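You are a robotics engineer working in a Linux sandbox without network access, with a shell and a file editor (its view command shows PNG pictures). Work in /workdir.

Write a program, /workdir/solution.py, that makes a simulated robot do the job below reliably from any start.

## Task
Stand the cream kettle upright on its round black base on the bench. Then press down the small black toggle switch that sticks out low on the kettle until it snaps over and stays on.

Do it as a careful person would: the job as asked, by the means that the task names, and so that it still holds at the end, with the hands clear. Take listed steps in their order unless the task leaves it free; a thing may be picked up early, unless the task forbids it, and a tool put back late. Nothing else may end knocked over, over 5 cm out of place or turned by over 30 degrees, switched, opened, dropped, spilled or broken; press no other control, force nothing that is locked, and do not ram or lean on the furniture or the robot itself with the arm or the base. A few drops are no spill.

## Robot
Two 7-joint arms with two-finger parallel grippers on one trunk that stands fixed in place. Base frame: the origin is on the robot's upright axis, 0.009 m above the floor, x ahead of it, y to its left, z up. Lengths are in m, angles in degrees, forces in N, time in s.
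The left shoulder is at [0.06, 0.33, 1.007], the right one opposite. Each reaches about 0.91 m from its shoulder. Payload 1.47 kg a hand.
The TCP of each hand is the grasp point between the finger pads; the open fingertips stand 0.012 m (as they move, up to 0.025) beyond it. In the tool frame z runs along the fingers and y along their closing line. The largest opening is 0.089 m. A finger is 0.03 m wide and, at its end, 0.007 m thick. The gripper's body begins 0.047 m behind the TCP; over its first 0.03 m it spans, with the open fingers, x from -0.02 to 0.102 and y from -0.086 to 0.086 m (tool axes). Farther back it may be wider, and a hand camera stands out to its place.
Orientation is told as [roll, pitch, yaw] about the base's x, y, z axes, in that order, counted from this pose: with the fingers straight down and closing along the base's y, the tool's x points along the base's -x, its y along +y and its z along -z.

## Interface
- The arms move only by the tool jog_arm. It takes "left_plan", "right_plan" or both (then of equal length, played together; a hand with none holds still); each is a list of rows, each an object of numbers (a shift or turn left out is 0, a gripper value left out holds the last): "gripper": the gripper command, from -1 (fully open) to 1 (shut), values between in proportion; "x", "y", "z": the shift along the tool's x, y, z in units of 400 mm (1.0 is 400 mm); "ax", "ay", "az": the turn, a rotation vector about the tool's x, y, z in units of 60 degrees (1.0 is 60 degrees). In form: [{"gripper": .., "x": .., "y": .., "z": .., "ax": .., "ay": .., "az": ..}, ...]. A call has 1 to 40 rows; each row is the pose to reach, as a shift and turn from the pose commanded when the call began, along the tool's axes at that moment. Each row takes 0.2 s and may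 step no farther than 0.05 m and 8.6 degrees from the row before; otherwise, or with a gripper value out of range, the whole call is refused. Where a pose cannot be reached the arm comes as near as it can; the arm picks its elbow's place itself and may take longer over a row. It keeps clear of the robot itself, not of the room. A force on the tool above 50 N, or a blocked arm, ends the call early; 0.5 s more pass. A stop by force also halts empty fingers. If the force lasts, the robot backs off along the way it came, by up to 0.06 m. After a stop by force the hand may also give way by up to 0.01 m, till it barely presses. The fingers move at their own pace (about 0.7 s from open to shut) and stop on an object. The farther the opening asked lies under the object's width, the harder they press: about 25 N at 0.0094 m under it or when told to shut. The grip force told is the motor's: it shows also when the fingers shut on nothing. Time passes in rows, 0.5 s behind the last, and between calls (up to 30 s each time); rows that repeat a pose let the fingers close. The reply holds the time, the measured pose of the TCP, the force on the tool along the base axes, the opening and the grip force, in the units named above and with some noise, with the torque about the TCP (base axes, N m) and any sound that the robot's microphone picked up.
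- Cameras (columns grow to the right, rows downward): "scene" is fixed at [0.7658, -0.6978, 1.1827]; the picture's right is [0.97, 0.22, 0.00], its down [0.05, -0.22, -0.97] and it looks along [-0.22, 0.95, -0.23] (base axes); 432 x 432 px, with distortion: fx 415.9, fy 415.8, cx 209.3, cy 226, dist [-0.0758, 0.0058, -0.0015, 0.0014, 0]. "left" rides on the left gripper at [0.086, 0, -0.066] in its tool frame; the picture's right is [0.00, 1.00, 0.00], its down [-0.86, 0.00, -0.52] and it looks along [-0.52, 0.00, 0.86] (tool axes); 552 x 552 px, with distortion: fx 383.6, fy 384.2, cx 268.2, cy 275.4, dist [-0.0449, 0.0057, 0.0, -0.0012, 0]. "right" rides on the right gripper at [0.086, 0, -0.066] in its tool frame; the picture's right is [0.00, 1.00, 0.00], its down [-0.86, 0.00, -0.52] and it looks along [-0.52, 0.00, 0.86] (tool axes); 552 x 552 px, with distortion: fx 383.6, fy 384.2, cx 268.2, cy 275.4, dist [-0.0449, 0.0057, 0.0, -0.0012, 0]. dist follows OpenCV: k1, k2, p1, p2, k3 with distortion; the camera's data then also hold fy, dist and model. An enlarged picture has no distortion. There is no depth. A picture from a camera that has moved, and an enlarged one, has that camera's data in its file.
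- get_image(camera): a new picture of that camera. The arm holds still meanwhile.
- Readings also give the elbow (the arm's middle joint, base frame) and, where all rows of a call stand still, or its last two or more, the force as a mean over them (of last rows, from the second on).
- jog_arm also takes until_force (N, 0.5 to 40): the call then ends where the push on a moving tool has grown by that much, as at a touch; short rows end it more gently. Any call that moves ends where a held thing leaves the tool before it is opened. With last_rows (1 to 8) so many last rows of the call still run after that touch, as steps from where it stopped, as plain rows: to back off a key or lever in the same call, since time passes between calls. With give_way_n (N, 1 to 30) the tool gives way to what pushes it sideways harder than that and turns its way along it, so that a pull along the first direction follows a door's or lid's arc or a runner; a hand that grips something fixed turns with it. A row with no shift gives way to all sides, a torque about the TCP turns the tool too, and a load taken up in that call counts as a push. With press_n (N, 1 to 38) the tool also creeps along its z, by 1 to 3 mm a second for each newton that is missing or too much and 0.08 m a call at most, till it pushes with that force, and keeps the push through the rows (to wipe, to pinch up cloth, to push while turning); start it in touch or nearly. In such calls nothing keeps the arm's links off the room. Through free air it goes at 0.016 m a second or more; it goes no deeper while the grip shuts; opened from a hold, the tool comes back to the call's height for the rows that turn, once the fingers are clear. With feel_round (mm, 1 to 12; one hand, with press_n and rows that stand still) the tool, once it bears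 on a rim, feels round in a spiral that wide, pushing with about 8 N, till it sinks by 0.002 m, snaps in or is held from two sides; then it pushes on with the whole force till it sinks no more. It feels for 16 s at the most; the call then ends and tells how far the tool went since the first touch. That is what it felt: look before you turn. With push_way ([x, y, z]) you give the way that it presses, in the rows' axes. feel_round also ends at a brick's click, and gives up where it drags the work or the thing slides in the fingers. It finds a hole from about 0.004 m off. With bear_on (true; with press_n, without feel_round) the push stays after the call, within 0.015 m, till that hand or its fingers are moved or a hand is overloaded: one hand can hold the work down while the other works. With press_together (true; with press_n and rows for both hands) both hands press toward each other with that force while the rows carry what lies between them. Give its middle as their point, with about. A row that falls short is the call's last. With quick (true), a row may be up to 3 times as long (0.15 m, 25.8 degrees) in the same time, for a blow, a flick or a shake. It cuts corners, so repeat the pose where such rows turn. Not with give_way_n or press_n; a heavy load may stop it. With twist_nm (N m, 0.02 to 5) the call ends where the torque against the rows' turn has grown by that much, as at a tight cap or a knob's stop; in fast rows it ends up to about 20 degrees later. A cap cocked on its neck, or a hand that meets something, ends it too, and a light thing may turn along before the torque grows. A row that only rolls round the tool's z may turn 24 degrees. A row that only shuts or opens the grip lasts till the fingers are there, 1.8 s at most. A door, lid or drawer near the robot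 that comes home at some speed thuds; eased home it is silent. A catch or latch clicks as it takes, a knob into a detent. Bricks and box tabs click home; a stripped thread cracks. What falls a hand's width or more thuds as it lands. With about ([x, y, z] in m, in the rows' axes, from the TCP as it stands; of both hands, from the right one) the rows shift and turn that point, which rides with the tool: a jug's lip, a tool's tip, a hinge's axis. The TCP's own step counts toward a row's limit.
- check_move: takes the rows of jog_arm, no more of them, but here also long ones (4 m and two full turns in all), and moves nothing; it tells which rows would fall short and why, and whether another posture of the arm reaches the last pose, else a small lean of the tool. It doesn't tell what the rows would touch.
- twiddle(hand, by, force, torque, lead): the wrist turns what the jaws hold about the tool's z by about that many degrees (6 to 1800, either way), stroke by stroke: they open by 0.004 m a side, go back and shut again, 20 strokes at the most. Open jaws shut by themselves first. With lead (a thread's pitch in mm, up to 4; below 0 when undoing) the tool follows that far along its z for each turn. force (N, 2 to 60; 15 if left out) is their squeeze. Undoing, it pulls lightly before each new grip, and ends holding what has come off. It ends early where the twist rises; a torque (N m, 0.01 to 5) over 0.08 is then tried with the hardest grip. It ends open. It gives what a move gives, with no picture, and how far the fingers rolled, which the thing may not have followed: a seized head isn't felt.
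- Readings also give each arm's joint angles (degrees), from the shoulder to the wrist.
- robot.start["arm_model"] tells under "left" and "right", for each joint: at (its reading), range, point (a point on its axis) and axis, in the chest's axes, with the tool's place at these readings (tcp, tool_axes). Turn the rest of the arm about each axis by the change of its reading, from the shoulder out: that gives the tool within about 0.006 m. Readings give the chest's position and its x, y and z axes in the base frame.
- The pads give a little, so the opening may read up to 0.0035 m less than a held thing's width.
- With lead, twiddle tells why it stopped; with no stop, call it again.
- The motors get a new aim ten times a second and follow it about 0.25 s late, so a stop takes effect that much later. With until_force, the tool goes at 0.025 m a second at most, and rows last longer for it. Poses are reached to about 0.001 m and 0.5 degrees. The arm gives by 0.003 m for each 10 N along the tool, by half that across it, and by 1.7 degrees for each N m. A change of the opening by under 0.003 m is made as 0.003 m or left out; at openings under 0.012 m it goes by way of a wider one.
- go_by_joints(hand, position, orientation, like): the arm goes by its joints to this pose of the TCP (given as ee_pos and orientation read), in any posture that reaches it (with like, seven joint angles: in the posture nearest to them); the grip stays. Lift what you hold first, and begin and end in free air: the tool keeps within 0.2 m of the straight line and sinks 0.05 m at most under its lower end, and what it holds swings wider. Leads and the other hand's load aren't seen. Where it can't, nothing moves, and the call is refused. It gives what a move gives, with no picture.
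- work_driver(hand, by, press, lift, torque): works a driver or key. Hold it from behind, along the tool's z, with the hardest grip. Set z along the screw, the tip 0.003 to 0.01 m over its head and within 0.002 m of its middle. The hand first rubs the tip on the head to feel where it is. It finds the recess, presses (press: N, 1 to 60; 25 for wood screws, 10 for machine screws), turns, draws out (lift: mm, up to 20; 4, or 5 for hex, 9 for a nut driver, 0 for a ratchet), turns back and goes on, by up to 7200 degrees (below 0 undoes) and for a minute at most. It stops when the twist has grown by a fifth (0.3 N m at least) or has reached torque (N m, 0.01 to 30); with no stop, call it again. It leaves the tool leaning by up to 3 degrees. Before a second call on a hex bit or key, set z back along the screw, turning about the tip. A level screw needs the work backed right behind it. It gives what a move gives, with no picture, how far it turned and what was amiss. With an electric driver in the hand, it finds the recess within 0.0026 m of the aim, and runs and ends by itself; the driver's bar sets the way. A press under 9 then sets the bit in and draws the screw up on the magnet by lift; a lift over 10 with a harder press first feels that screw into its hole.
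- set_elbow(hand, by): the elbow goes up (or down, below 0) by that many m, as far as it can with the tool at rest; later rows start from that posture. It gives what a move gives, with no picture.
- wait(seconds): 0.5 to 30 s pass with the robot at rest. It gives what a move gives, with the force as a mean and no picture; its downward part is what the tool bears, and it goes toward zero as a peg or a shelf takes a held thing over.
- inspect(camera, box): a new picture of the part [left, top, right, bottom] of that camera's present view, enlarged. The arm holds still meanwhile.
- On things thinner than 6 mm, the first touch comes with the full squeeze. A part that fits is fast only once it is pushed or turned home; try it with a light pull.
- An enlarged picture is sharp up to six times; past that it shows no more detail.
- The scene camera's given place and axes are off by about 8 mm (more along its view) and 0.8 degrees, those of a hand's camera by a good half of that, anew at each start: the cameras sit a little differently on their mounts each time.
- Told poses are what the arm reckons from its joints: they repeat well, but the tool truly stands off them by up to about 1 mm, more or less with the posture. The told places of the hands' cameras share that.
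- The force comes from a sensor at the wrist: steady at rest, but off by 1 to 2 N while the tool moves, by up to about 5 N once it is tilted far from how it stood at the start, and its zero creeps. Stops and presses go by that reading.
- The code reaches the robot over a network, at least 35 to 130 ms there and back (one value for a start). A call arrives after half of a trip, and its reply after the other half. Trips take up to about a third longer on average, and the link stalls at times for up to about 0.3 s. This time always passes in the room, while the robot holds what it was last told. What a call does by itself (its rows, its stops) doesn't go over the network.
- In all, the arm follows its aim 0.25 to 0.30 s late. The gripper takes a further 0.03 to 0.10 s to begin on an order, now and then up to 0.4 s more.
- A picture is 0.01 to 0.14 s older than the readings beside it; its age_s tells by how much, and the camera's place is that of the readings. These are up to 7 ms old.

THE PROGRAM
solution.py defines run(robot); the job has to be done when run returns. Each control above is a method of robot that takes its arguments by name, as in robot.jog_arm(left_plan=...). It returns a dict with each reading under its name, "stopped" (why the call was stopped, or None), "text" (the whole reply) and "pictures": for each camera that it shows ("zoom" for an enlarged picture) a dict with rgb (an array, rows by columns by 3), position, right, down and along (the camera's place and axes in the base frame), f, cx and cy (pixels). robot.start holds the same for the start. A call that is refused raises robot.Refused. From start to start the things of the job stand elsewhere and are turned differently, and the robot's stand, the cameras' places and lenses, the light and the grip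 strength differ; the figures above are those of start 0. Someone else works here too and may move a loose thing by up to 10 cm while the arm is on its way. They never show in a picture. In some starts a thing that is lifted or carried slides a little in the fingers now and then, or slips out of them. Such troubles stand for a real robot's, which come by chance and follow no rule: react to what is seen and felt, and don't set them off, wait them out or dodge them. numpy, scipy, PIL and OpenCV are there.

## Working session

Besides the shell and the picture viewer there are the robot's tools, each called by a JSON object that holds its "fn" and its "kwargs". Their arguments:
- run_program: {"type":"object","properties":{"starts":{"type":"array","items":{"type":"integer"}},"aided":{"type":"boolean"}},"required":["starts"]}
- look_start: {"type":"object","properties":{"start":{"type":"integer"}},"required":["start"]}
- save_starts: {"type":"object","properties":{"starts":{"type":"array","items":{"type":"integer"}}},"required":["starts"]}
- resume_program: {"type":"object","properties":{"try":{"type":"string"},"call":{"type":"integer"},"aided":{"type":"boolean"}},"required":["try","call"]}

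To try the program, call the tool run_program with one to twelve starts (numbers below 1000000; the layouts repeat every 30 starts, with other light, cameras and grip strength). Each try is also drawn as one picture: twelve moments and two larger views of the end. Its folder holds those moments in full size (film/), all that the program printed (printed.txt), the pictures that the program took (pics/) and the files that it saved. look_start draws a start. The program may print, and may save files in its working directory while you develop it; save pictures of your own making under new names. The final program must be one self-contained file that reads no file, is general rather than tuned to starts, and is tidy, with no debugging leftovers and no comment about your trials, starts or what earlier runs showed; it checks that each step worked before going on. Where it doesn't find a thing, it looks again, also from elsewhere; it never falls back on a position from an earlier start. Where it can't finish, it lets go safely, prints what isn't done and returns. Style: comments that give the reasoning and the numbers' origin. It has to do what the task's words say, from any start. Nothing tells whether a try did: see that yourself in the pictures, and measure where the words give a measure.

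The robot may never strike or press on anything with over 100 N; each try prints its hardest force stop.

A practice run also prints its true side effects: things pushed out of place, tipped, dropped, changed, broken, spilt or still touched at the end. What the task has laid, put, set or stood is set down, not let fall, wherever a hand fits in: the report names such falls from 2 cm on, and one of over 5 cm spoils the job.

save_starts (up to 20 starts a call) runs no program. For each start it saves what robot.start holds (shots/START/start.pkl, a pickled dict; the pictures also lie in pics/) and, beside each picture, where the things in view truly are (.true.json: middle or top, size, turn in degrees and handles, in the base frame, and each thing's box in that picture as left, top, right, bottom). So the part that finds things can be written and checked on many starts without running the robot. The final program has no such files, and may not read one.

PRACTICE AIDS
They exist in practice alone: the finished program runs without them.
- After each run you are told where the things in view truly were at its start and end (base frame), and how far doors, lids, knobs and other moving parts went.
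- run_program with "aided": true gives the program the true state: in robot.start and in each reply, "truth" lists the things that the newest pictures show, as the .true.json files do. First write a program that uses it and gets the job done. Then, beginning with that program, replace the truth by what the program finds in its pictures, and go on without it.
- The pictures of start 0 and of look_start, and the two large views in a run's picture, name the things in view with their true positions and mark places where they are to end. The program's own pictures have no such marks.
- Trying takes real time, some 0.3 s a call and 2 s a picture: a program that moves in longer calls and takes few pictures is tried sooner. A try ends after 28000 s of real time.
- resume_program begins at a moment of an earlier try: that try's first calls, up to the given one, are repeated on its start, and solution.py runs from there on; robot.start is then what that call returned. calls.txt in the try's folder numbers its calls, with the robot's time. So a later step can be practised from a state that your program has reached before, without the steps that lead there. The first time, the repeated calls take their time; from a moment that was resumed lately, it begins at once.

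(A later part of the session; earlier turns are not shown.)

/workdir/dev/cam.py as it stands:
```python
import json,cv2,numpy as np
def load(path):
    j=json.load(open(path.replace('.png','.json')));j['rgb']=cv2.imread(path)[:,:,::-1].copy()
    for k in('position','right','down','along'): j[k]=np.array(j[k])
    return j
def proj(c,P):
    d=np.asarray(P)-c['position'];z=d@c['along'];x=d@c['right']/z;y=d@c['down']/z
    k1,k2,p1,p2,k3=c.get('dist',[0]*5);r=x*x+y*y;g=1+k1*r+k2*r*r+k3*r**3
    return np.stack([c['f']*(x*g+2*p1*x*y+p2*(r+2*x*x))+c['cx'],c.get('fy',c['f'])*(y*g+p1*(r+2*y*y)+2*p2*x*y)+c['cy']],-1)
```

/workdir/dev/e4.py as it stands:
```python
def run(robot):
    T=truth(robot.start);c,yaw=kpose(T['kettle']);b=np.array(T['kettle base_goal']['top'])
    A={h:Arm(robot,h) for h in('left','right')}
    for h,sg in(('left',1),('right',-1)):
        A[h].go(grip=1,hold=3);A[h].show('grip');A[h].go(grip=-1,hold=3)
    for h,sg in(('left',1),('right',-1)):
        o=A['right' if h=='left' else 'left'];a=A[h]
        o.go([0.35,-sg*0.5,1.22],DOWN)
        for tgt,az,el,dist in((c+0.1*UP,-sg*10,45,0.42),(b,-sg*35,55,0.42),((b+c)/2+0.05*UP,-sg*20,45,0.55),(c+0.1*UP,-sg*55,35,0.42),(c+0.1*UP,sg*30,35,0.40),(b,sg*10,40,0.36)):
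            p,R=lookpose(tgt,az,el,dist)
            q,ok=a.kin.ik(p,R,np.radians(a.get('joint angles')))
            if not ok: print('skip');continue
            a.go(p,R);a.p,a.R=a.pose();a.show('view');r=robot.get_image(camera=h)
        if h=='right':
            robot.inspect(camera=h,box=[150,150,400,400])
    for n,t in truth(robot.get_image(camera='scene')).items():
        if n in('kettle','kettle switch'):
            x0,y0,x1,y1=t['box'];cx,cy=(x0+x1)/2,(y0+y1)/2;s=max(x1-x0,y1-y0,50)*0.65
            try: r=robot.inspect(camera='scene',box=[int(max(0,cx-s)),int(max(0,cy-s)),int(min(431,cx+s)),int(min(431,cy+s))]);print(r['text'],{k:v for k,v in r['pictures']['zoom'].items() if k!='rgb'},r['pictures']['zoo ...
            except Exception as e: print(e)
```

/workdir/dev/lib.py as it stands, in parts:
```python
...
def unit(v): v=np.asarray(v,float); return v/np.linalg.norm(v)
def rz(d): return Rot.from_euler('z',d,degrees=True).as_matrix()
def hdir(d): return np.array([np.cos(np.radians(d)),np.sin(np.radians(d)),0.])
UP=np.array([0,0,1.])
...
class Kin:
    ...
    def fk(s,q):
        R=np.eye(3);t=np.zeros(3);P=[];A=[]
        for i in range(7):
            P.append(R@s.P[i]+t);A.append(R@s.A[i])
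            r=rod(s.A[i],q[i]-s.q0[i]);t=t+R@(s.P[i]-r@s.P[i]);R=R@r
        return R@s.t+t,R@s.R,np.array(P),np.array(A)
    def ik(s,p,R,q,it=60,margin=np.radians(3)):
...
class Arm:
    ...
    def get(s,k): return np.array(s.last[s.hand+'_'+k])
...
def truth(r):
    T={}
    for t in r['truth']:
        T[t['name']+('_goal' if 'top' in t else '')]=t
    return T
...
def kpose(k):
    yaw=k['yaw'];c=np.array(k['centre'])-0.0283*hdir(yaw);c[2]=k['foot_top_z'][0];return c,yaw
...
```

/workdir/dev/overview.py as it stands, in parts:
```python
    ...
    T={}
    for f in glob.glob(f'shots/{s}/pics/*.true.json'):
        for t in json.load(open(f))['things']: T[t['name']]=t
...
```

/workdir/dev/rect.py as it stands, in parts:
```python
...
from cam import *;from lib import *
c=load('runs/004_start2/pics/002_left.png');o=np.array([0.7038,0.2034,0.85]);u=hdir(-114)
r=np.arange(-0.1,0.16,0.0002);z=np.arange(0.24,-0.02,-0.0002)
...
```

View /workdir/dev/m1.png

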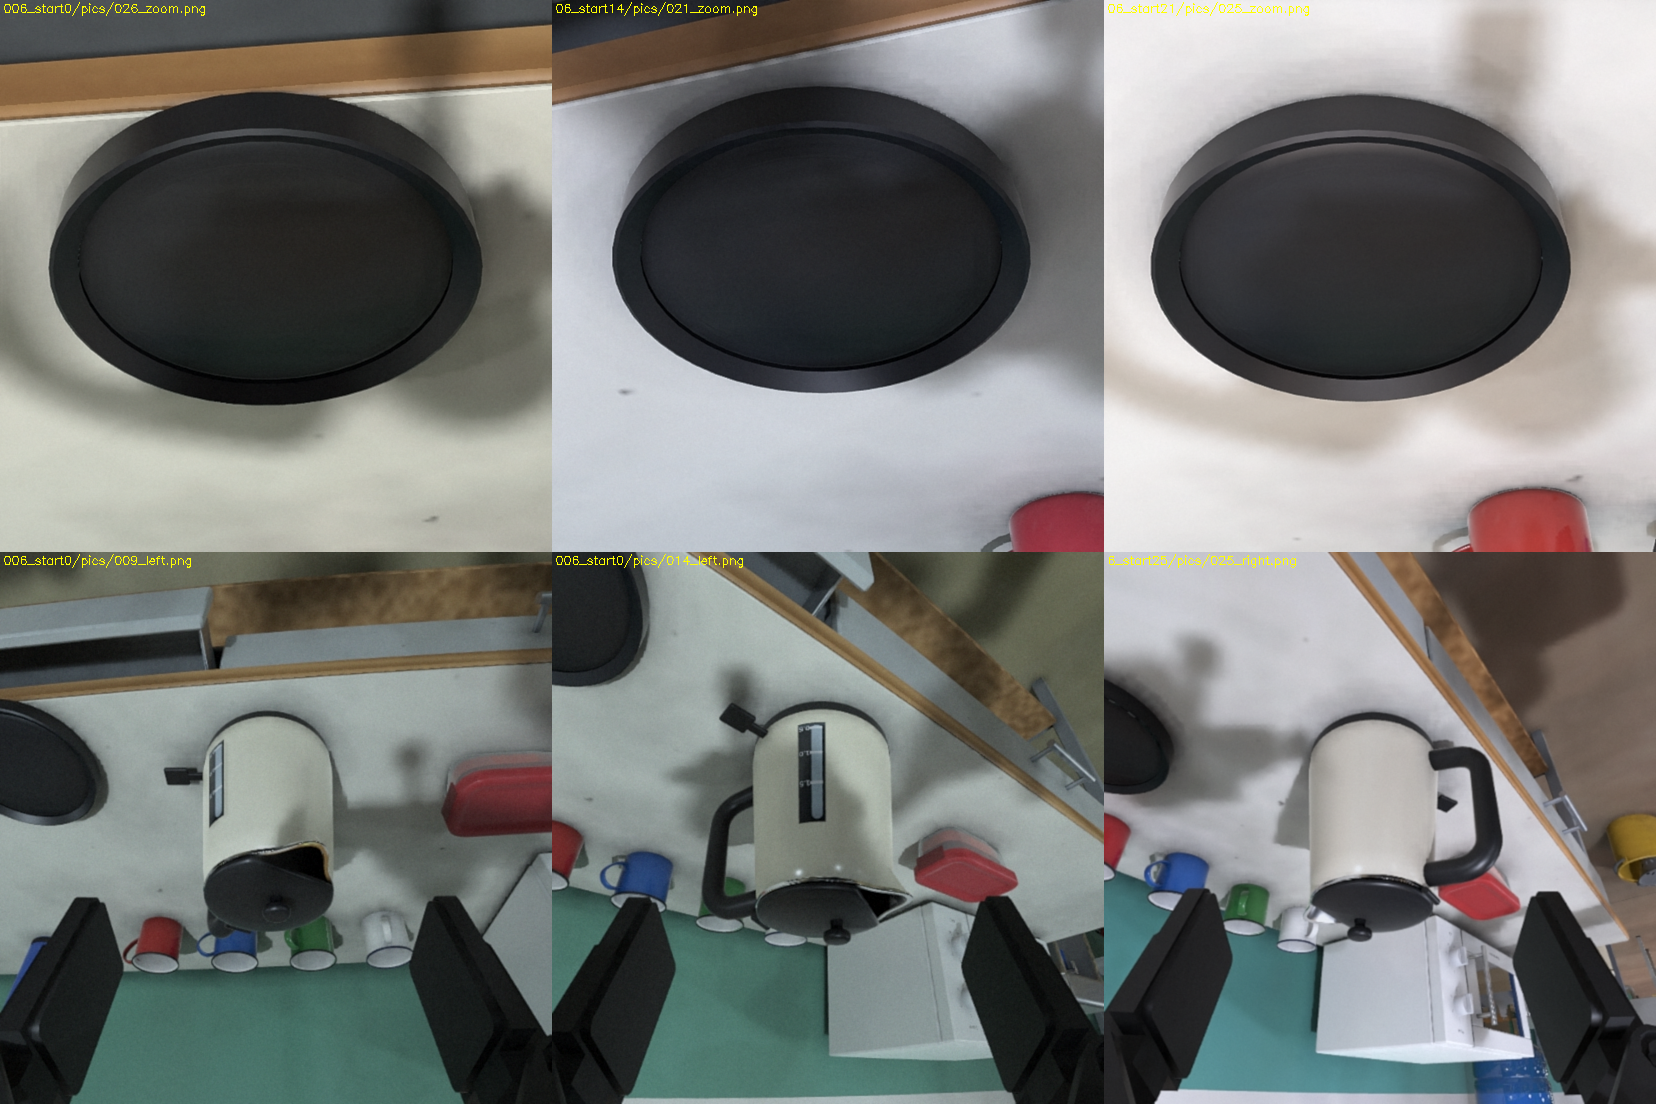

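```bash
cd /workdir; cat > dev/fitdims.py <<'E'
# offline: measure the model's dimensions by bundle adjustment over the pictures of several starts
import sys,glob,json;sys.path.insert(0,'dev')
import numpy as np,cv2
from cam import *;from lib import *
from scipy.ndimage import map_coordinates
from scipy.interpolate import CubicSpline
D=dict(r1=.0775,z1=.012,r0=.0765,br0=.0895,br1=.0893,bz=.023,la=.061,lc=.009,lz=.199,tr=.0115,tw=.012,
 x0=.062,y0=.1765,x1=.090,y1=.180,x2=.112,y2=.1715,x3=.120,y3=.152,x4=.1225,y4=.11,x5=.125,y5=.073,x6=.118,y6=.053,x7=.10,y7=.0445,x8=.078,y8=.038,
 s0=.099,s1=.127,sw=.011,sz0=.0195,sz1=.026,ga0=-115.,ga1=-98.,gb0=-117.,gb1=-96.,gz0=.028,gz1=.15,rt=.0605,kx=-.0145,kz=.2195,ka=.012,kc=.0055,ax=0.0283)
def ell(cen,ax,c,n):
    u=(c-cen)/ax;d=np.linalg.norm(u);u=u/d;e1=unit(np.cross(u,UP));e2=np.cross(e1,u);a=np.linspace(0,2*np.pi,n,endpoint=False)[:,None]
    o=np.cos(a)*e1+np.sin(a)*e2;t=-np.sin(a)*e1+np.cos(a)*e2
    return cen+ax*(u/d+np.sqrt(1-1/d**2)*o),ax*t,ax*o
def kettle(D,c):
    out=[];a=np.linspace(0,2*np.pi,72,endpoint=False);e=np.c_[np.cos(a),np.sin(a),0*a];t=np.c_[-np.sin(a),np.cos(a),0*a];U=np.tile(UP,(72,1))
    f=((c-.078*e)*e).sum(1)/np.linalg.norm(c-.078*e,axis=1)>0.1
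    out.append((D['r1']*e+D['z1']*UP,t,U,f));out.append((D['r0']*e,t,-U,f))
    X,T,O=ell(np.array([0,0,D['lz']]),np.array([D['la'],D['la'],D['lc']]),c,48);out.append((X,T,O,(X[:,0]>-.04)&(np.sin(np.linspace(0,2*np.pi,48,endpoint=False))>-0.1)))
    X,T,O=ell(np.array([D['kx'],0,D['kz']]),np.array([D['ka'],D['ka'],D['kc']]),c,12);out.append((X,T,O,np.sin(np.linspace(0,2*np.pi,12,endpoint=False))>-0.1))
    H=np.array([[D[f'x{i}'],0,D[f'y{i}']] for i in range(9)]);s=np.array([0,.028,.052,.073,.115,.152,.174,.194,.217]);sp=CubicSpline(s,H,bc_type='natural');ss=np.linspace(.006,.211,50)
    P=sp(ss);T=sp(ss,1);T/=np.linalg.norm(T,axis=1)[:,None];V=c-P;V/=np.linalg.norm(V,axis=1)[:,None];N=np.cross(T,V);nn=np.linalg.norm(N,axis=1);N/=nn[:,None]
    rad=np.sqrt((D['tw']*N[:,1])**2+D['tr']**2*(1-N[:,1]**2))[:,None]
    for sg in(1,-1): out.append((P+sg*rad*N,T,sg*N,nn>0.6))
    u=hdir(-60);v=hdir(30);k=np.linspace(.2,.8,4)[:,None]
    for A,B,n in((D['s0']*u+D['sw']*v,D['s1']*u+D['sw']*v,v),(D['s0']*u-D['sw']*v,D['s1']*u-D['sw']*v,-v),(D['s1']*u-D['sw']*v,D['s1']*u+D['sw']*v,u)):
        z=D['sz0'] if (c-A)@n>0 else D['sz1'];out.append((A+k*(B-A)+z*UP,np.tile(B-A,(4,1)),np.tile(n+(UP if z==D['sz1'] else -UP),(4,1)),np.ones(4,bool)))
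    k=np.linspace(.08,.92,10);z=D['gz0']+k*(D['gz1']-D['gz0']);r=lambda z:D['r1']+(D['rt']-D['r1'])*(z-.012)/.181
    for a0,b0,sg in(('ga0','gb0',-1),('ga1','gb1',1)):
        a=np.radians(D[a0]+k*(D[b0]-D[a0]));e=np.c_[np.cos(a),np.sin(a),0*a];X=r(z)[:,None]*e+z[:,None]*UP
        out.append((X,np.gradient(X,axis=0),sg*np.c_[-np.sin(a),np.cos(a),0*a],((c-X)*e).sum(1)/np.linalg.norm(c-X,axis=1)>0.35))
    for zz,a0,a1,sg in((D['gz0'],'ga0','ga1',-1),(D['gz1'],'gb0','gb1',1)):
        a=np.radians(np.linspace(D[a0]+4,D[a1]-4,3));e=np.c_[np.cos(a),np.sin(a),0*a];X=r(zz)*e+zz*UP
        out.append((X,np.gradient(X,axis=0),np.tile(sg*UP,(3,1)),((c-X)*e).sum(1)/np.linalg.norm(c-X,axis=1)>0.35))
    X,T,O,ok=[np.concatenate(x) for x in zip(*out)]
    V=c-X;V/=np.linalg.norm(V,axis=1)[:,None];Q=X[:,None]+np.linspace(.005,.25,50)[None,:,None]*V[:,None]
    ok&=~((np.hypot(Q[...,0],Q[...,1])<r(Q[...,2])-.001)&(Q[...,2]<.197)&(Q[...,2]>0)).any(1)
    return X,T,O,ok,np.concatenate([np.full(len(o[0]),i) for i,o in enumerate(out)])
def base(D,c):
    a=np.linspace(0,2*np.pi,90,endpoint=False);e=np.c_[np.cos(a),np.sin(a),0*a];t=np.c_[-np.sin(a),np.cos(a),0*a]
    f=((c-.089*e)*e).sum(1)>0
    return np.where(f[:,None],D['br0']*e,D['br1']*e+D['bz']*UP),t,e+np.where(f,-1,1)[:,None]*UP,np.ones(90,bool),np.full(90,20)
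def camof(c,m):
    R=np.c_[c['right'],c['down'],c['along']];d=dict(c);d['position']=c['position']+R@m[:3];R=R@Rot.from_rotvec(m[3:]).as_matrix();d['right'],d['down'],d['along']=R.T;return d
def world(D,o,c):
    R=rz(np.degrees(o[3]));k=o[:3];b=np.r_[o[4:6],o[2]]
    X,T,O,ok,g=kettle(D,R.T@(c['position']-k));X2,T2,O2,ok2,g2=base(D,c['position']-b)
    return np.r_[X@R.T+k,X2+b],np.r_[T@R.T,T2],np.r_[O@R.T,O2],np.r_[ok,ok2],np.r_[g,g2]
def match(c,X,T,O,ok,rng):
    p=proj(c,X);t=proj(c,X+1e-3*T)-p;n=np.c_[t[:,1],-t[:,0]];n/=np.linalg.norm(n,axis=1)[:,None]+1e-12;n*=np.sign(((proj(c,X+1e-3*O)-p)*n).sum(1))[:,None]
    h,w=c['g'].shape;ok=ok&(p>6).all(1)&(p<w-7).all(1)&((X-c['position'])@c['along']>.03)
    if c['own']: ok&=~((p[:,1]>335)&((p[:,0]<150)|(p[:,0]>400)))
    s=np.arange(-rng-2,rng+2.01,.5);q=p[:,None]+s[None,:,None]*n[:,None];I=map_coordinates(c['g'],[q[...,1],q[...,0]],order=1,mode='nearest')
    G=I[:,6:-2]-I[:,2:-6];sc=G*(I[:,:-8]<0.6*I[:,8:])*np.exp(-.5*(s[4:-4]/rng)**2);i=np.clip(sc.argmax(1),1,G.shape[1]-2);r=np.arange(len(p))
    a,b,d=G[r,i-1],G[r,i],G[r,i+1];ok&=(sc[r,i]>15)&(b>=a)&(b>=d)
    return p+(s[4:-4][i]+.25*(a-d)/np.minimum(a-2*b+d,-1e-6))[:,None]*n,n,ok
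runs=[]
for d in sorted(glob.glob('runs/006_*'))+['runs/003_start1','runs/004_start2']:
    s=int(d.split('start')[1]);T={}
    for f in glob.glob(f'shots/{s}/pics/*.true.json'): T.update(truth({'truth':json.load(open(f))['things']}))
    k,yaw=kpose(T['kettle']);b=T['kettle base_goal']['top'];pics=[]
    fs=sorted(glob.glob(d+'/pics/*.png'))
    if '006' not in d: fs=fs[:5 if s==1 else 4]
    for f in fs:
        c=load(f);n=f[-9:].split('_')[-1][:-4];n={'eft':'left'}.get(n,n);c['own']=n in('left','right');c['cam']=['left','right','scene'].index('right' if n=='zoom' else n)
        if n=='scene' and '000_' not in f: continue
        c['g']=cv2.GaussianBlur(c['rgb'].astype(np.float32).mean(2),(0,0),.7);c['f_']=f;pics.append(c)
    runs.append(dict(o=np.r_[k,np.radians(yaw),b[:2]],o0=np.r_[k,np.radians(yaw),b[:2]],m=np.zeros((3,6)),bias=np.zeros(3),pics=pics,nu=np.zeros((len(pics),6)),T=T))
keys=[k for k in D if k not in('ax','rt')];D0=dict(D);nd=len(keys)
for it,rng in enumerate([10,8,6,4,3,3,2,2,2,2]):
    free=it>=3;Hs=np.zeros((nd,nd));gs=np.zeros(nd);st=[];allr=[];allg=[]
    for R in runs:
        n=6+18+3+6*len(R['pics']);H=np.zeros((n+nd,n+nd));g=np.zeros(n+nd)
        for j,c0 in enumerate(R['pics']):
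            m=R['m'][c0['cam']]+R['nu'][j];c=camof(c0,m);X,T,O,ok,grp=world(D,R['o'],c);e,nn,ok=match(c,X,T,O,ok,rng)
            if ok.sum()<5: continue
            res=lambda c,X:((proj(c,X[ok])-e[ok])*nn[ok]).sum(1)
            r0=res(c,X);J=np.zeros((len(r0),n+nd))
            for i in range(6):
                dv=np.zeros(6);dv[i]=1e-5;J[:,i]=(res(c,world(D,R['o']+dv,c)[0])-r0)/1e-5;J[:,27+6*j+i]=J[:,6+6*c0['cam']+i]=(res(camof(c0,m+dv),X)-r0)/1e-5
            J[:,24+c0['cam']]=1
            if free:
                for i,k in enumerate(keys): J[:,n+i]=(res(c,world({**D,k:D[k]+1e-5},R['o'],c)[0])-r0)/1e-5
            r0=r0+R['bias'][c0['cam']];sg=max(.5,rng/4);w=1/(1+(r0/sg)**2)/sg**2/2;H+=J.T@(w[:,None]*J);g+=J.T@(w*r0);allr.append(r0);allg.append(grp[ok])
        sig=np.r_[.002,.002,.0005,.01,.0005,.0005,np.tile([.003]*3+[.005]*3,2),[.007]*3,[.009]*3,[.3]*3,np.tile([.0005]*3+[.001]*3,len(R['pics']))]
        x=np.r_[R['o']-R['o0'],R['m'].ravel(),R['bias'],R['nu'].ravel()];H[:n,:n]+=np.diag(1/sig**2);g[:n]+=x/sig**2
        Hi=np.linalg.inv(H[:n,:n]);Hs+=H[n:,n:]-H[n:,:n]@Hi@H[:n,n:];gs+=g[n:]-H[n:,:n]@Hi@g[:n];st.append((Hi,H[:n,n:],g[:n]))
    sd=np.array([5 if k[:2] in('ga','gb') else .003 for k in keys]);dd=-np.linalg.solve(Hs+np.diag(1/sd**2),gs+np.array([D[k]-D0[k] for k in keys])/sd**2)
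    for k,v in zip(keys,dd): D[k]+=v
    for R,(Hi,B,g) in zip(runs,st):
        dx=-Hi@(g+B@dd);R['o']=R['o']+dx[:6];R['m']+=dx[6:24].reshape(3,6);R['bias']+=dx[24:27];R['nu']+=dx[27:].reshape(-1,6)
    allr=np.concatenate(allr);allg=np.concatenate(allg);print(it,len(allr),np.median(abs(allr)).round(3),flush=True)
print({k:round(float(v),4) for k,v in D.items()})
print({int(g):(int((allg==g).sum()),float(np.median(abs(allr[allg==g])).round(2))) for g in np.unique(allg)})
np.set_printoptions(precision=1,suppress=True,linewidth=200)
for R in runs: print((R['o']-R['o0'])*1000,(R['m']*1000).ravel(),R['bias'])
ims=[]
for R,j in((runs[0],4),(runs[0],-1),(runs[-1],-1),(runs[-2],-2),(runs[2],5),(runs[3],2)):
    c0=R['pics'][j];c=camof(c0,R['m'][c0['cam']]+R['nu'][j]);X,T,O,ok,grp=world(D,R['o'],c);e,nn,ok2=match(c,X,T,O,ok,2);im=cv2.resize(c0['rgb'][:,:,::-1],(552,552));s=552/c0['rgb'].shape[0]
    for p,o in zip(proj(c,X[ok]),ok2[ok]):
        if abs(p).max()<2000: cv2.circle(im,tuple(int(v) for v in (p*s*8)),8,(0,255,0) if o else (0,0,255),-1,cv2.LINE_AA,3)
    ims.append(im)
cv2.imwrite('dev/m1.png',np.vstack([np.hstack(ims[:3]),np.hstack(ims[3:])]))
E
time python3 dev/fitdims.py
```

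```text
0 10810 2.5
1 11259 0.872
2 10991 0.532
3 10111 0.408
4 10074 0.186
5 10147 0.15
6 9019 0.147
7 8985 0.142
8 8993 0.14
9 9033 0.14
{'r1': 0.0786, 'z1': 0.0152, 'r0': 0.0779, 'br0': 0.0904, 'br1': 0.0904, 'bz': 0.0201, 'la': 0.0586, 'lc': 0.0071, 'lz': 0.1985, 'tr': 0.0113, 'tw': 0.0116, 'x0': 0.0613, 'y0': 0.1746, 'x1': 0.0968, 'y1': 0.1781, 'x2': 0.1133, 'y2': 0.1703, 'x3': 0.1202, 'y3': 0.1587, 'x4': 0.124, 'y4': 0.1121, 'x5': 0.126, 'y5': 0.0703, 'x6': 0.1209, 'y6': 0.0533, 'x7': 0.1062, 'y7': 0.0428, 'x8': 0.0775, 'y8': 0.0357, 's0': 0.099, 's1': 0.126, 'sw': 0.0127, 'sz0': 0.0185, 'sz1': 0.0218, 'ga0': -112.3268, 'ga1': -91.7024, 'gb0': -112.2413, 'gb1': -91.9222, 'gz0': 0.031, 'gz1': 0.1431, 'rt': 0.0605, 'kx': -0.0128, 'kz': 0.221, 'ka': 0.0118, 'kc': 0.0052, 'ax': 0.0283}
{0: (965, 0.11), 1: (971, 0.13), 2: (275, 0.12), 3: (118, 0.2), 4: (1334, 0.24), 5: (1387, 0.24), 6: (131, 0.16), 7: (125, 0.13), 8: (141, 0.17), 9: (104, 0.19), 10: (133, 0.22), 11: (27, 0.23), 12: (41, 0.16), 20: (3281, 0.1)}
[-2.3  2.5  0.3 -2.9  0.1  0.1] [  0.1   0.8   1.8  -8.    4.3   0.9   0.4  -4.1   1.9  -1.  -13.2   2.9   4.1   3.8 -19.   -2.    3.2  -5.2] [-0.2 -0.2 -0.1]
[ 1.4 -2.2 -0.1  6.5  0.3  0.2] [  0.1  -4.1  -6.    3.3  -3.    4.8  -0.8   1.4 -12.3  -2.9  -7.3  -3.3  -5.8   0.9   6.2  -7.   -8.5  11.9] [-0.3 -0.2 -0.1]
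[-2.   2.5 -0.  -4.1  0.6  0.3] [ 0.4  1.2 10.3 -0.8 -8.   1.1 -0.7 -0.5 -8.   7.8  7.1 -0.4 -1.7  6.8 -3.6  2.  -4.8 -1.1] [-0.3 -0.3 -0.1]
[ 2.2  1.   0.3  5.6 -0.3  0.2] [  0.2  -4.2   4.4  -9.6   1.5   0.9   0.5   2.6  -2.3   0.9  -5.5  -9.   -3.8   3.8   1.3   1.   -6.2 -16.2] [-0.1 -0.2 -0.1]
[ 3.3  1.1  0.  -2.2 -0.2  0. ] [-0.8 -1.5  2.4 -8.4  1.  -5.1 -2.7  0.6 -7.7 -2.7 -4.4 -4.9 -0.3 -1.3 -3.  -8.3  5.  -4.9] [-0.3 -0.2 -0.1]
[-0.6 -3.   0.1 -5.9  0.1  0.1] [-1.8  3.6  5.5 -2.2  3.4  2.7  1.3  1.7  5.2  1.2  5.1 -4.2  3.4 -0.6  6.4 -6.8  4.9 -3.4] [-0.1 -0.1 -0.1]
[3.7 0.6 0.3 6.9 0.1 0.6] [-0.1 -2.6  1.5  8.1 -0.4 -4.8 -3.8 -1.6 -7.  -4.1 -8.6  2.6 -4.   1.4  7.5  8.7 -2.6  8.9] [-0.2 -0.4 -0.1]
[ 3.5  1.3  0.7 -3.2  0.3  0.1] [-2.4  1.6 -1.4  5.2  6.3  7.7 -0.  -4.1  2.7  7.4  3.   1.9 -2.1  0.4  1.2  0.7 -2.3  5.2] [-0.3  0.1 -0. ]
real	0m35.327s
user	1m6.758s
sys	0m0.328s
```

View /workdir/dev/m1.png

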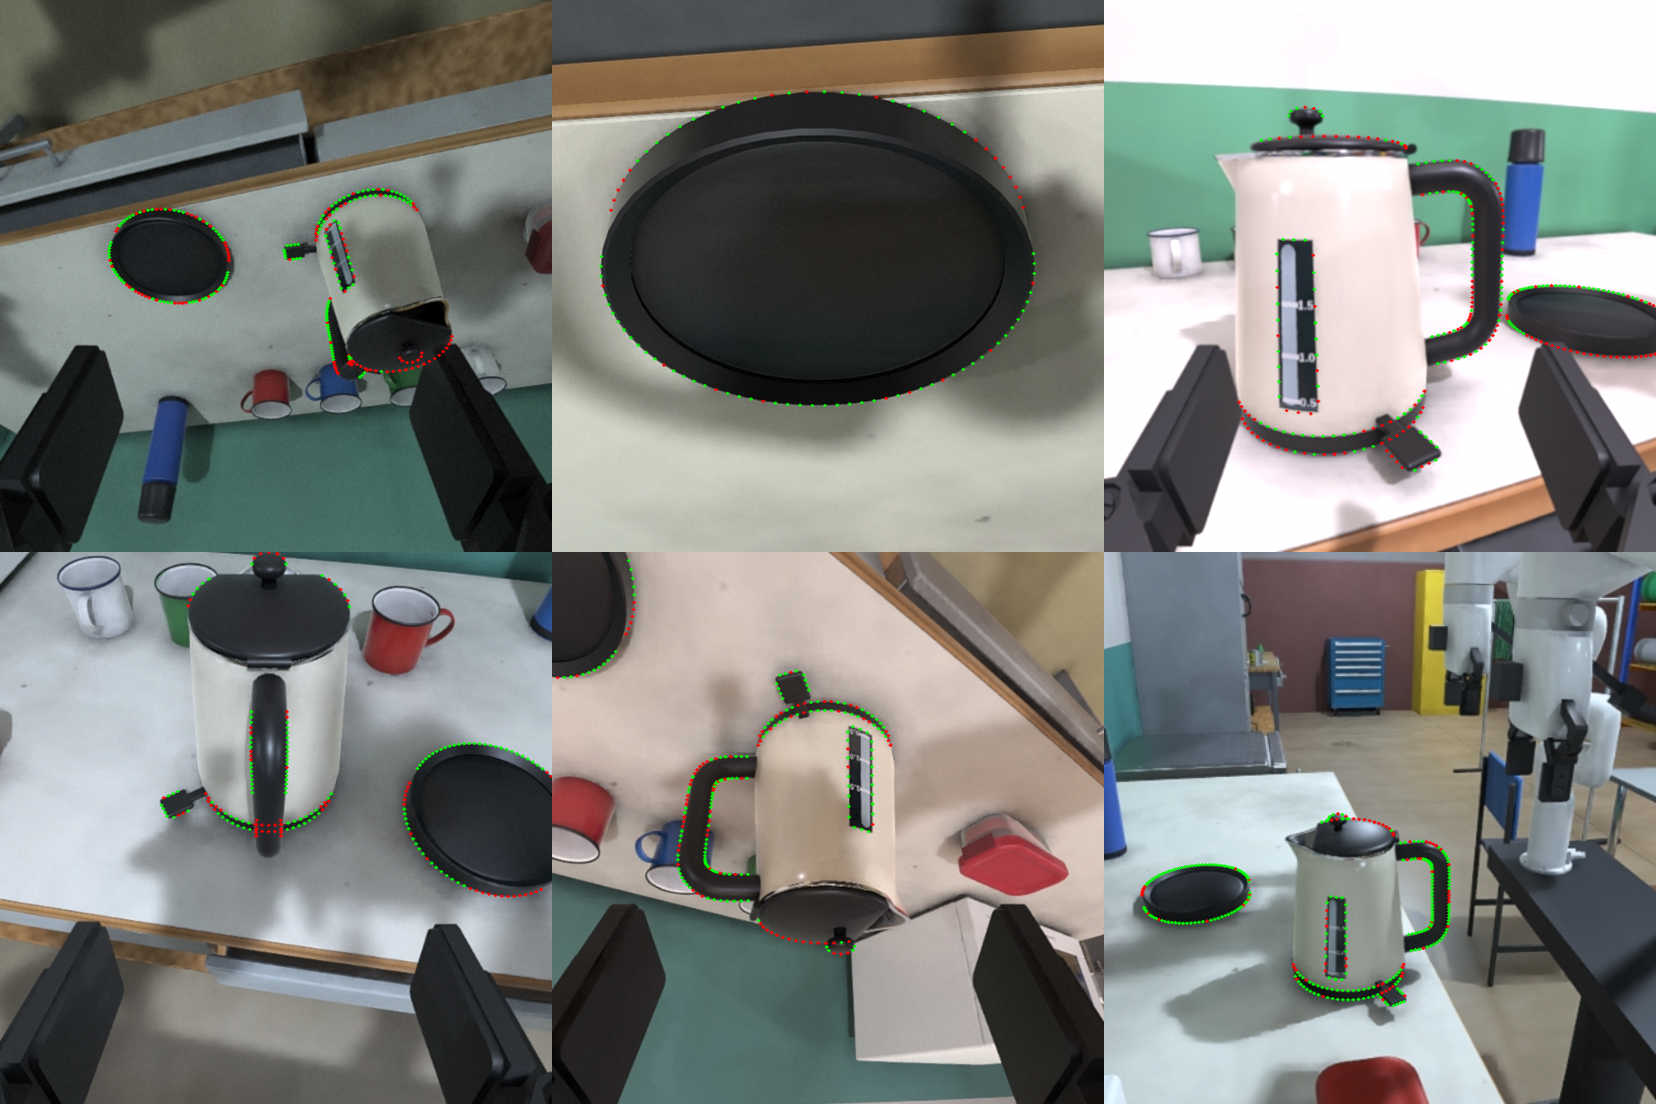

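```bash
cd /workdir; python3 - <<'E'
import sys,glob,json;sys.path.insert(0,'dev')
from lib import *
A=[]
for s in range(30):
    T={}
    for f in glob.glob(f'shots/{s}/pics/*.true.json'): T.update(truth({'truth':json.load(open(f))['things']}))
    k=T['kettle'];c=np.array(k['centre']);h=np.array(k['handles'][0])-c;yaw=k['yaw'];c[2]=k['foot_top_z'][0]
    R=rz(yaw-60);sw=T['kettle switch']
    A.append(np.r_[R.T@(sw['pivot']-c),R.T@(sw['handles'][0]-c),R.T@(sw['centre']-c),rz(yaw).T@(k['handles'][0]-c),T['kettle base_goal']['top'][2]-c[2]])
m=np.mean(A,0);a=m[1]/-np.sin(np.radians(60));print(m.round(4),a, m[4]/-np.sin(np.radians(60)),'pivot r',m[0]+a*.5,'press r',m[3]+a*.5,'mid r',m[6]+a*.5,'handle',m[9]+a)
E
sed -i 's/0\.0283/0.0312/' dev/lib.py
python3 - <<'E'
s=open('/workdir/dev/fitdims.py').read()
s=s.replace("sc=G*(I[:,:-8]<0.6*I[:,8:])","sc=G*(G>=np.roll(G,1,1))*(G>=np.roll(G,-1,1))*(I[:,:-8]<0.7*I[:,8:])")
s=s.replace("np.r_[.002,.002,.0005,.01,.0005,.0005","np.r_[.0005,.0005,.0004,.006,.0004,.0004")
s=s.replace("else .003 for k in keys","else 0.00003 if k in('br0','br1','r1') else .003 for k in keys").replace("r1=.0775","r1=.078").replace("br1=.0893","br1=.0895")
open('/workdir/dev/fitdims.py','w').write(s)
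E
python3 dev/fitdims.py | tail -11
```

```text
[ 5.650e-02 -2.740e-02  2.200e-02  1.006e-01 -2.740e-02  2.600e-02
  9.570e-02 -2.740e-02  2.200e-02  9.360e-02 -1.000e-04  1.131e-01
  1.660e-02] 0.031590294885826695 0.03165845955251681 pivot r 0.0722532885543016 press r 0.1163973316199384 mid r 0.11147658781026717 handle 0.12518431020824816
9 11934 0.153
{'r1': 0.078, 'z1': 0.0145, 'r0': 0.0774, 'br0': 0.0895, 'br1': 0.0896, 'bz': 0.0206, 'la': 0.0584, 'lc': 0.0067, 'lz': 0.1978, 'tr': 0.011, 'tw': 0.0114, 'x0': 0.0614, 'y0': 0.1743, 'x1': 0.0966, 'y1': 0.1775, 'x2': 0.1122, 'y2': 0.1704, 'x3': 0.1194, 'y3': 0.1597, 'x4': 0.1236, 'y4': 0.1129, 'x5': 0.1257, 'y5': 0.0699, 'x6': 0.1216, 'y6': 0.0551, 'x7': 0.1088, 'y7': 0.0438, 'x8': 0.0774, 'y8': 0.0356, 's0': 0.099, 's1': 0.1255, 'sw': 0.0124, 'sz0': 0.0184, 'sz1': 0.0218, 'ga0': -112.3119, 'ga1': -91.9032, 'gb0': -112.2157, 'gb1': -92.1336, 'gz0': 0.0311, 'gz1': 0.1425, 'rt': 0.0605, 'kx': -0.0128, 'kz': 0.2211, 'ka': 0.0114, 'kc': 0.0038, 'ax': 0.0283}
{0: (1277, 0.11), 1: (1288, 0.14), 2: (388, 0.15), 3: (166, 0.18), 4: (1804, 0.3), 5: (1821, 0.28), 6: (167, 0.16), 7: (152, 0.13), 8: (174, 0.13), 9: (153, 0.21), 10: (162, 0.25), 11: (44, 0.24), 12: (50, 0.11), 20: (4288, 0.1)}
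[-0.1 -0.1  0.4 -2.3 -0.1  0.4] [  0.    0.7   3.2  -8.3   3.5   0.5   0.4  -4.5   3.9  -2.6 -12.9   2.8   4.5   3.1 -16.8  -3.    3.1  -3.8] [-0.1 -0.1 -0. ]
[-0.1 -0.6  0.   4.6  0.1  0.6] [ -0.2  -4.   -4.9   2.9  -3.6   5.3  -0.6   1.1 -10.6  -4.2  -7.9  -3.   -7.8   2.5   9.6  -5.5  -5.5  13.4] [-0.2 -0.1  0. ]
[-0.9 -0.8  0.1 -4.5  0.6  0.9] [ 0.7  1.4 11.7 -1.1 -9.7  1.7 -0.  -0.5 -6.2  6.7  6.   0.3 -2.2  7.6  0.1  2.7 -2.8  1.1] [-0.1 -0.1 -0.1]
[-0.1  0.6  0.4  4.9 -0.5  0.1] [ -0.2  -4.3   6.1 -10.7   1.    1.    0.1   2.4  -0.8   0.3  -5.8  -9.1  -4.4   5.5   4.3   2.9  -6.3 -16.1] [ 0.  -0.1 -0. ]
[ 0.6 -0.5  0.2 -1.5 -0.5  0.5] [-1.3 -1.8  3.7 -9.2  1.3 -5.3 -2.8  0.1 -6.1 -4.4 -3.7 -5.4 -0.5  0.5 -0.7 -6.8  4.9 -4.2] [-0.2 -0.1  0. ]
[-0.1 -0.8  0.2 -7.1 -0.1  0.5] [-2.3  3.9  7.4 -2.8  2.8  3.   1.3  1.6  7.1  0.2  4.8 -3.7  1.3  0.3  8.4 -6.2  6.6 -2.6] [ 0.   0.  -0.1]
[ 0.6 -0.3  0.4  6.8 -0.2  0.9] [ 0.1 -3.   2.   7.1 -0.2 -5.  -4.2 -1.4 -5.4 -4.6 -7.9  1.5 -4.5  3.6 10.1 11.1 -2.3  9.5] [-0.  -0.2  0. ]
[ 0.5 -0.4  0.8 -1.8  0.2  0.2] [-3.   3.6 -1.9 10.   8.1  6.9 -0.1 -3.6  4.9  6.4  3.2  2.  -0.9  2.   3.7  2.4 -4.7  3.2] [-0.2  0.2  0.1]
```

```bash
cd /workdir; sed -i 's/0\.0312/0.0316/' dev/lib.py; python3 - <<'E'
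import sys,re,pickle;sys.path.insert(0,'dev')
from lib import *
np.set_printoptions(precision=0,suppress=True,linewidth=200)
def follow(k,q,q1):
    p0,R0=k.fk(q)[:2];p1,R1=k.fk(q1)[:2];w=Rot.from_matrix(R0.T@R1).as_rotvec()
    for t in np.linspace(0,1,30)[1:]: q,ok=k.ik(p0+t*(p1-p0),R0@Rot.from_rotvec(t*w).as_matrix(),q,margin=0)
    return q
def rows(f): return [(l.split()[0],np.radians(eval(re.search(r'angles=(\[.*?\])',l).group(1)))) for l in open(f) if 'angles=' in l]
st=pickle.load(open('shots/0/start.pkl','rb'));L=Kin(st,'left');R=Kin(st,'right')
r=rows('runs/006_start0/printed.txt')
for k,seq in((L,[r[0]]+r[2:6]),(R,r[6:9]),(L,rows('runs/003_start1/printed.txt')[:7:6]),(L,rows('runs/004_start2/printed.txt')[:5]),(L,[x for x in rows('runs/005_start2/printed.txt') if x[0] in('pre','at')])):
    for (n0,a),(n1,b) in zip(seq,seq[1:]):
        q=follow(k,a,b);print(n1,np.degrees(a),np.degrees(b),'ls',np.degrees(q),'elbow',(k.fk(b)[2][3]*100),(k.fk(q)[2][3]*100))
    print()
E
```

```text
view [  68.  -27.  -26.  107.  -12.   97. -138.] [  66.   -4.  -46.   87.   -5.   82. -171.] ls [  68.   -5.  -48.   87.   -6.   82. -171.] elbow [ 10.  33. 130.] [ 10.  33. 130.]
view [  66.   -4.  -46.   87.   -5.   82. -171.] [  74.  -15.  -33.   86.  -13.   93. -160.] ls [  72.  -14.  -31.   87.  -12.   93. -161.] elbow [  8.  37. 130.] [  8.  37. 130.]
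view [  74.  -15.  -33.   86.  -13.   93. -160.] [  67.   11.  -33.   82.  -16.   79. -113.] ls [  69.   11.  -35.   82.  -16.   79. -113.] elbow [ 12.  25. 129.] [ 12.  25. 129.]
view [  67.   11.  -33.   82.  -16.   79. -113.] [  67.   36.  -23.   59.   -3.   78. -120.] ls [  67.   36.  -23.   59.   -3.   78. -120.] elbow [ 16.  14. 122.] [ 16.  14. 122.]

view [ 127.  -43.  -75.   81.  -44.  103. -173.] [ 123.  -29.  -57.   82.  -34.  101. -144.] ls [ 123.  -29.  -57.   82.  -34.  101. -144.] elbow [ 16. -40. 128.] [ 16. -40. 128.]
view [ 123.  -29.  -57.   82.  -34.  101. -144.] [ 115.  -29.  -69.  113.  -45.   72. -111.] ls [ 115.  -28.  -69.  113.  -44.   71. -112.] elbow [ 16. -42. 127.] [ 16. -42. 127.]

lift [-78. -97.  86. 124. -28. -14. 122.] [-78. -90.  82. 123. -30. -14. 116.] ls [-78. -90.  82. 123. -32. -14. 118.] elbow [  5.   3. 102.] [  5.   3. 102.]

pre [  97.   65.  -72.  166. -156.   99. -118.] [ 115.   73.  -86.  149. -175.   58. -109.] ls [ 115.   69.  -87.  149. -175.   59. -113.] elbow [ -1.   5. 109.] [ -1.   6. 111.]
at [ 115.   73.  -86.  149. -175.   58. -109.] [ 100.   85.  -85.  128. -175.   52.  -99.] ls [ 100.   84.  -84.  128. -175.   52. -100.] elbow [  6.   3. 103.] [  6.   3. 103.]
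grip [ 100.   85.  -85.  128. -175.   52.  -99.] [ 100.   84.  -85.  128. -175.   52.  -99.] ls [ 100.   85.  -85.  128. -175.   52.  -98.] elbow [  6.   3. 103.] [  6.   3. 103.]
lift [ 100.   84.  -85.  128. -175.   52.  -99.] [ 100.  114.  -92.  128. -176.   50.  -69.] ls [ 101.  111.  -91.  128. -175.   50.  -72.] elbow [ 6.  6. 89.] [ 6.  5. 90.]

at [ 78.  82. -91. 144.  -6. -90.  -6.] [ 71.  82. -89. 123.  -5. -77.  -5.] ls [ 71.  83. -89. 123.  -5. -77.  -5.] elbow [ 21.   7. 104.] [ 21.   7. 104.]
pre [ 71.  82. -89. 123.  -5. -77.  -5.] [ 76.  81. -90. 141.  -6. -90.  -6.] ls [ 76.  82. -91. 141.  -5. -90.  -6.] elbow [ 18.   6. 105.] [ 18.   6. 105.]
at [ 76.  81. -90. 141.  -6. -90.  -6.] [ 69.  83. -89. 121.  -4. -76.  -5.] ls [ 69.  82. -88. 121.  -5. -76.  -6.] elbow [ 21.   8. 104.] [ 21.   8. 105.]
pre [ 69.  83. -89. 121.  -4. -76.  -5.] [  74.   69. -106.  133.  -46.  -90.   -4.] ls [  72.   74. -108.  133.  -44.  -93.    1.] elbow [ 18.   9. 113.] [ 19.   8. 110.]
at [  74.   69. -106.  133.  -46.  -90.   -4.] [ 68.  64. -91. 118. -42. -74.  -7.] ls [ 68.  71. -96. 117. -39. -78.  -0.] elbow [ 21.  11. 114.] [ 21.  10. 111.]
```

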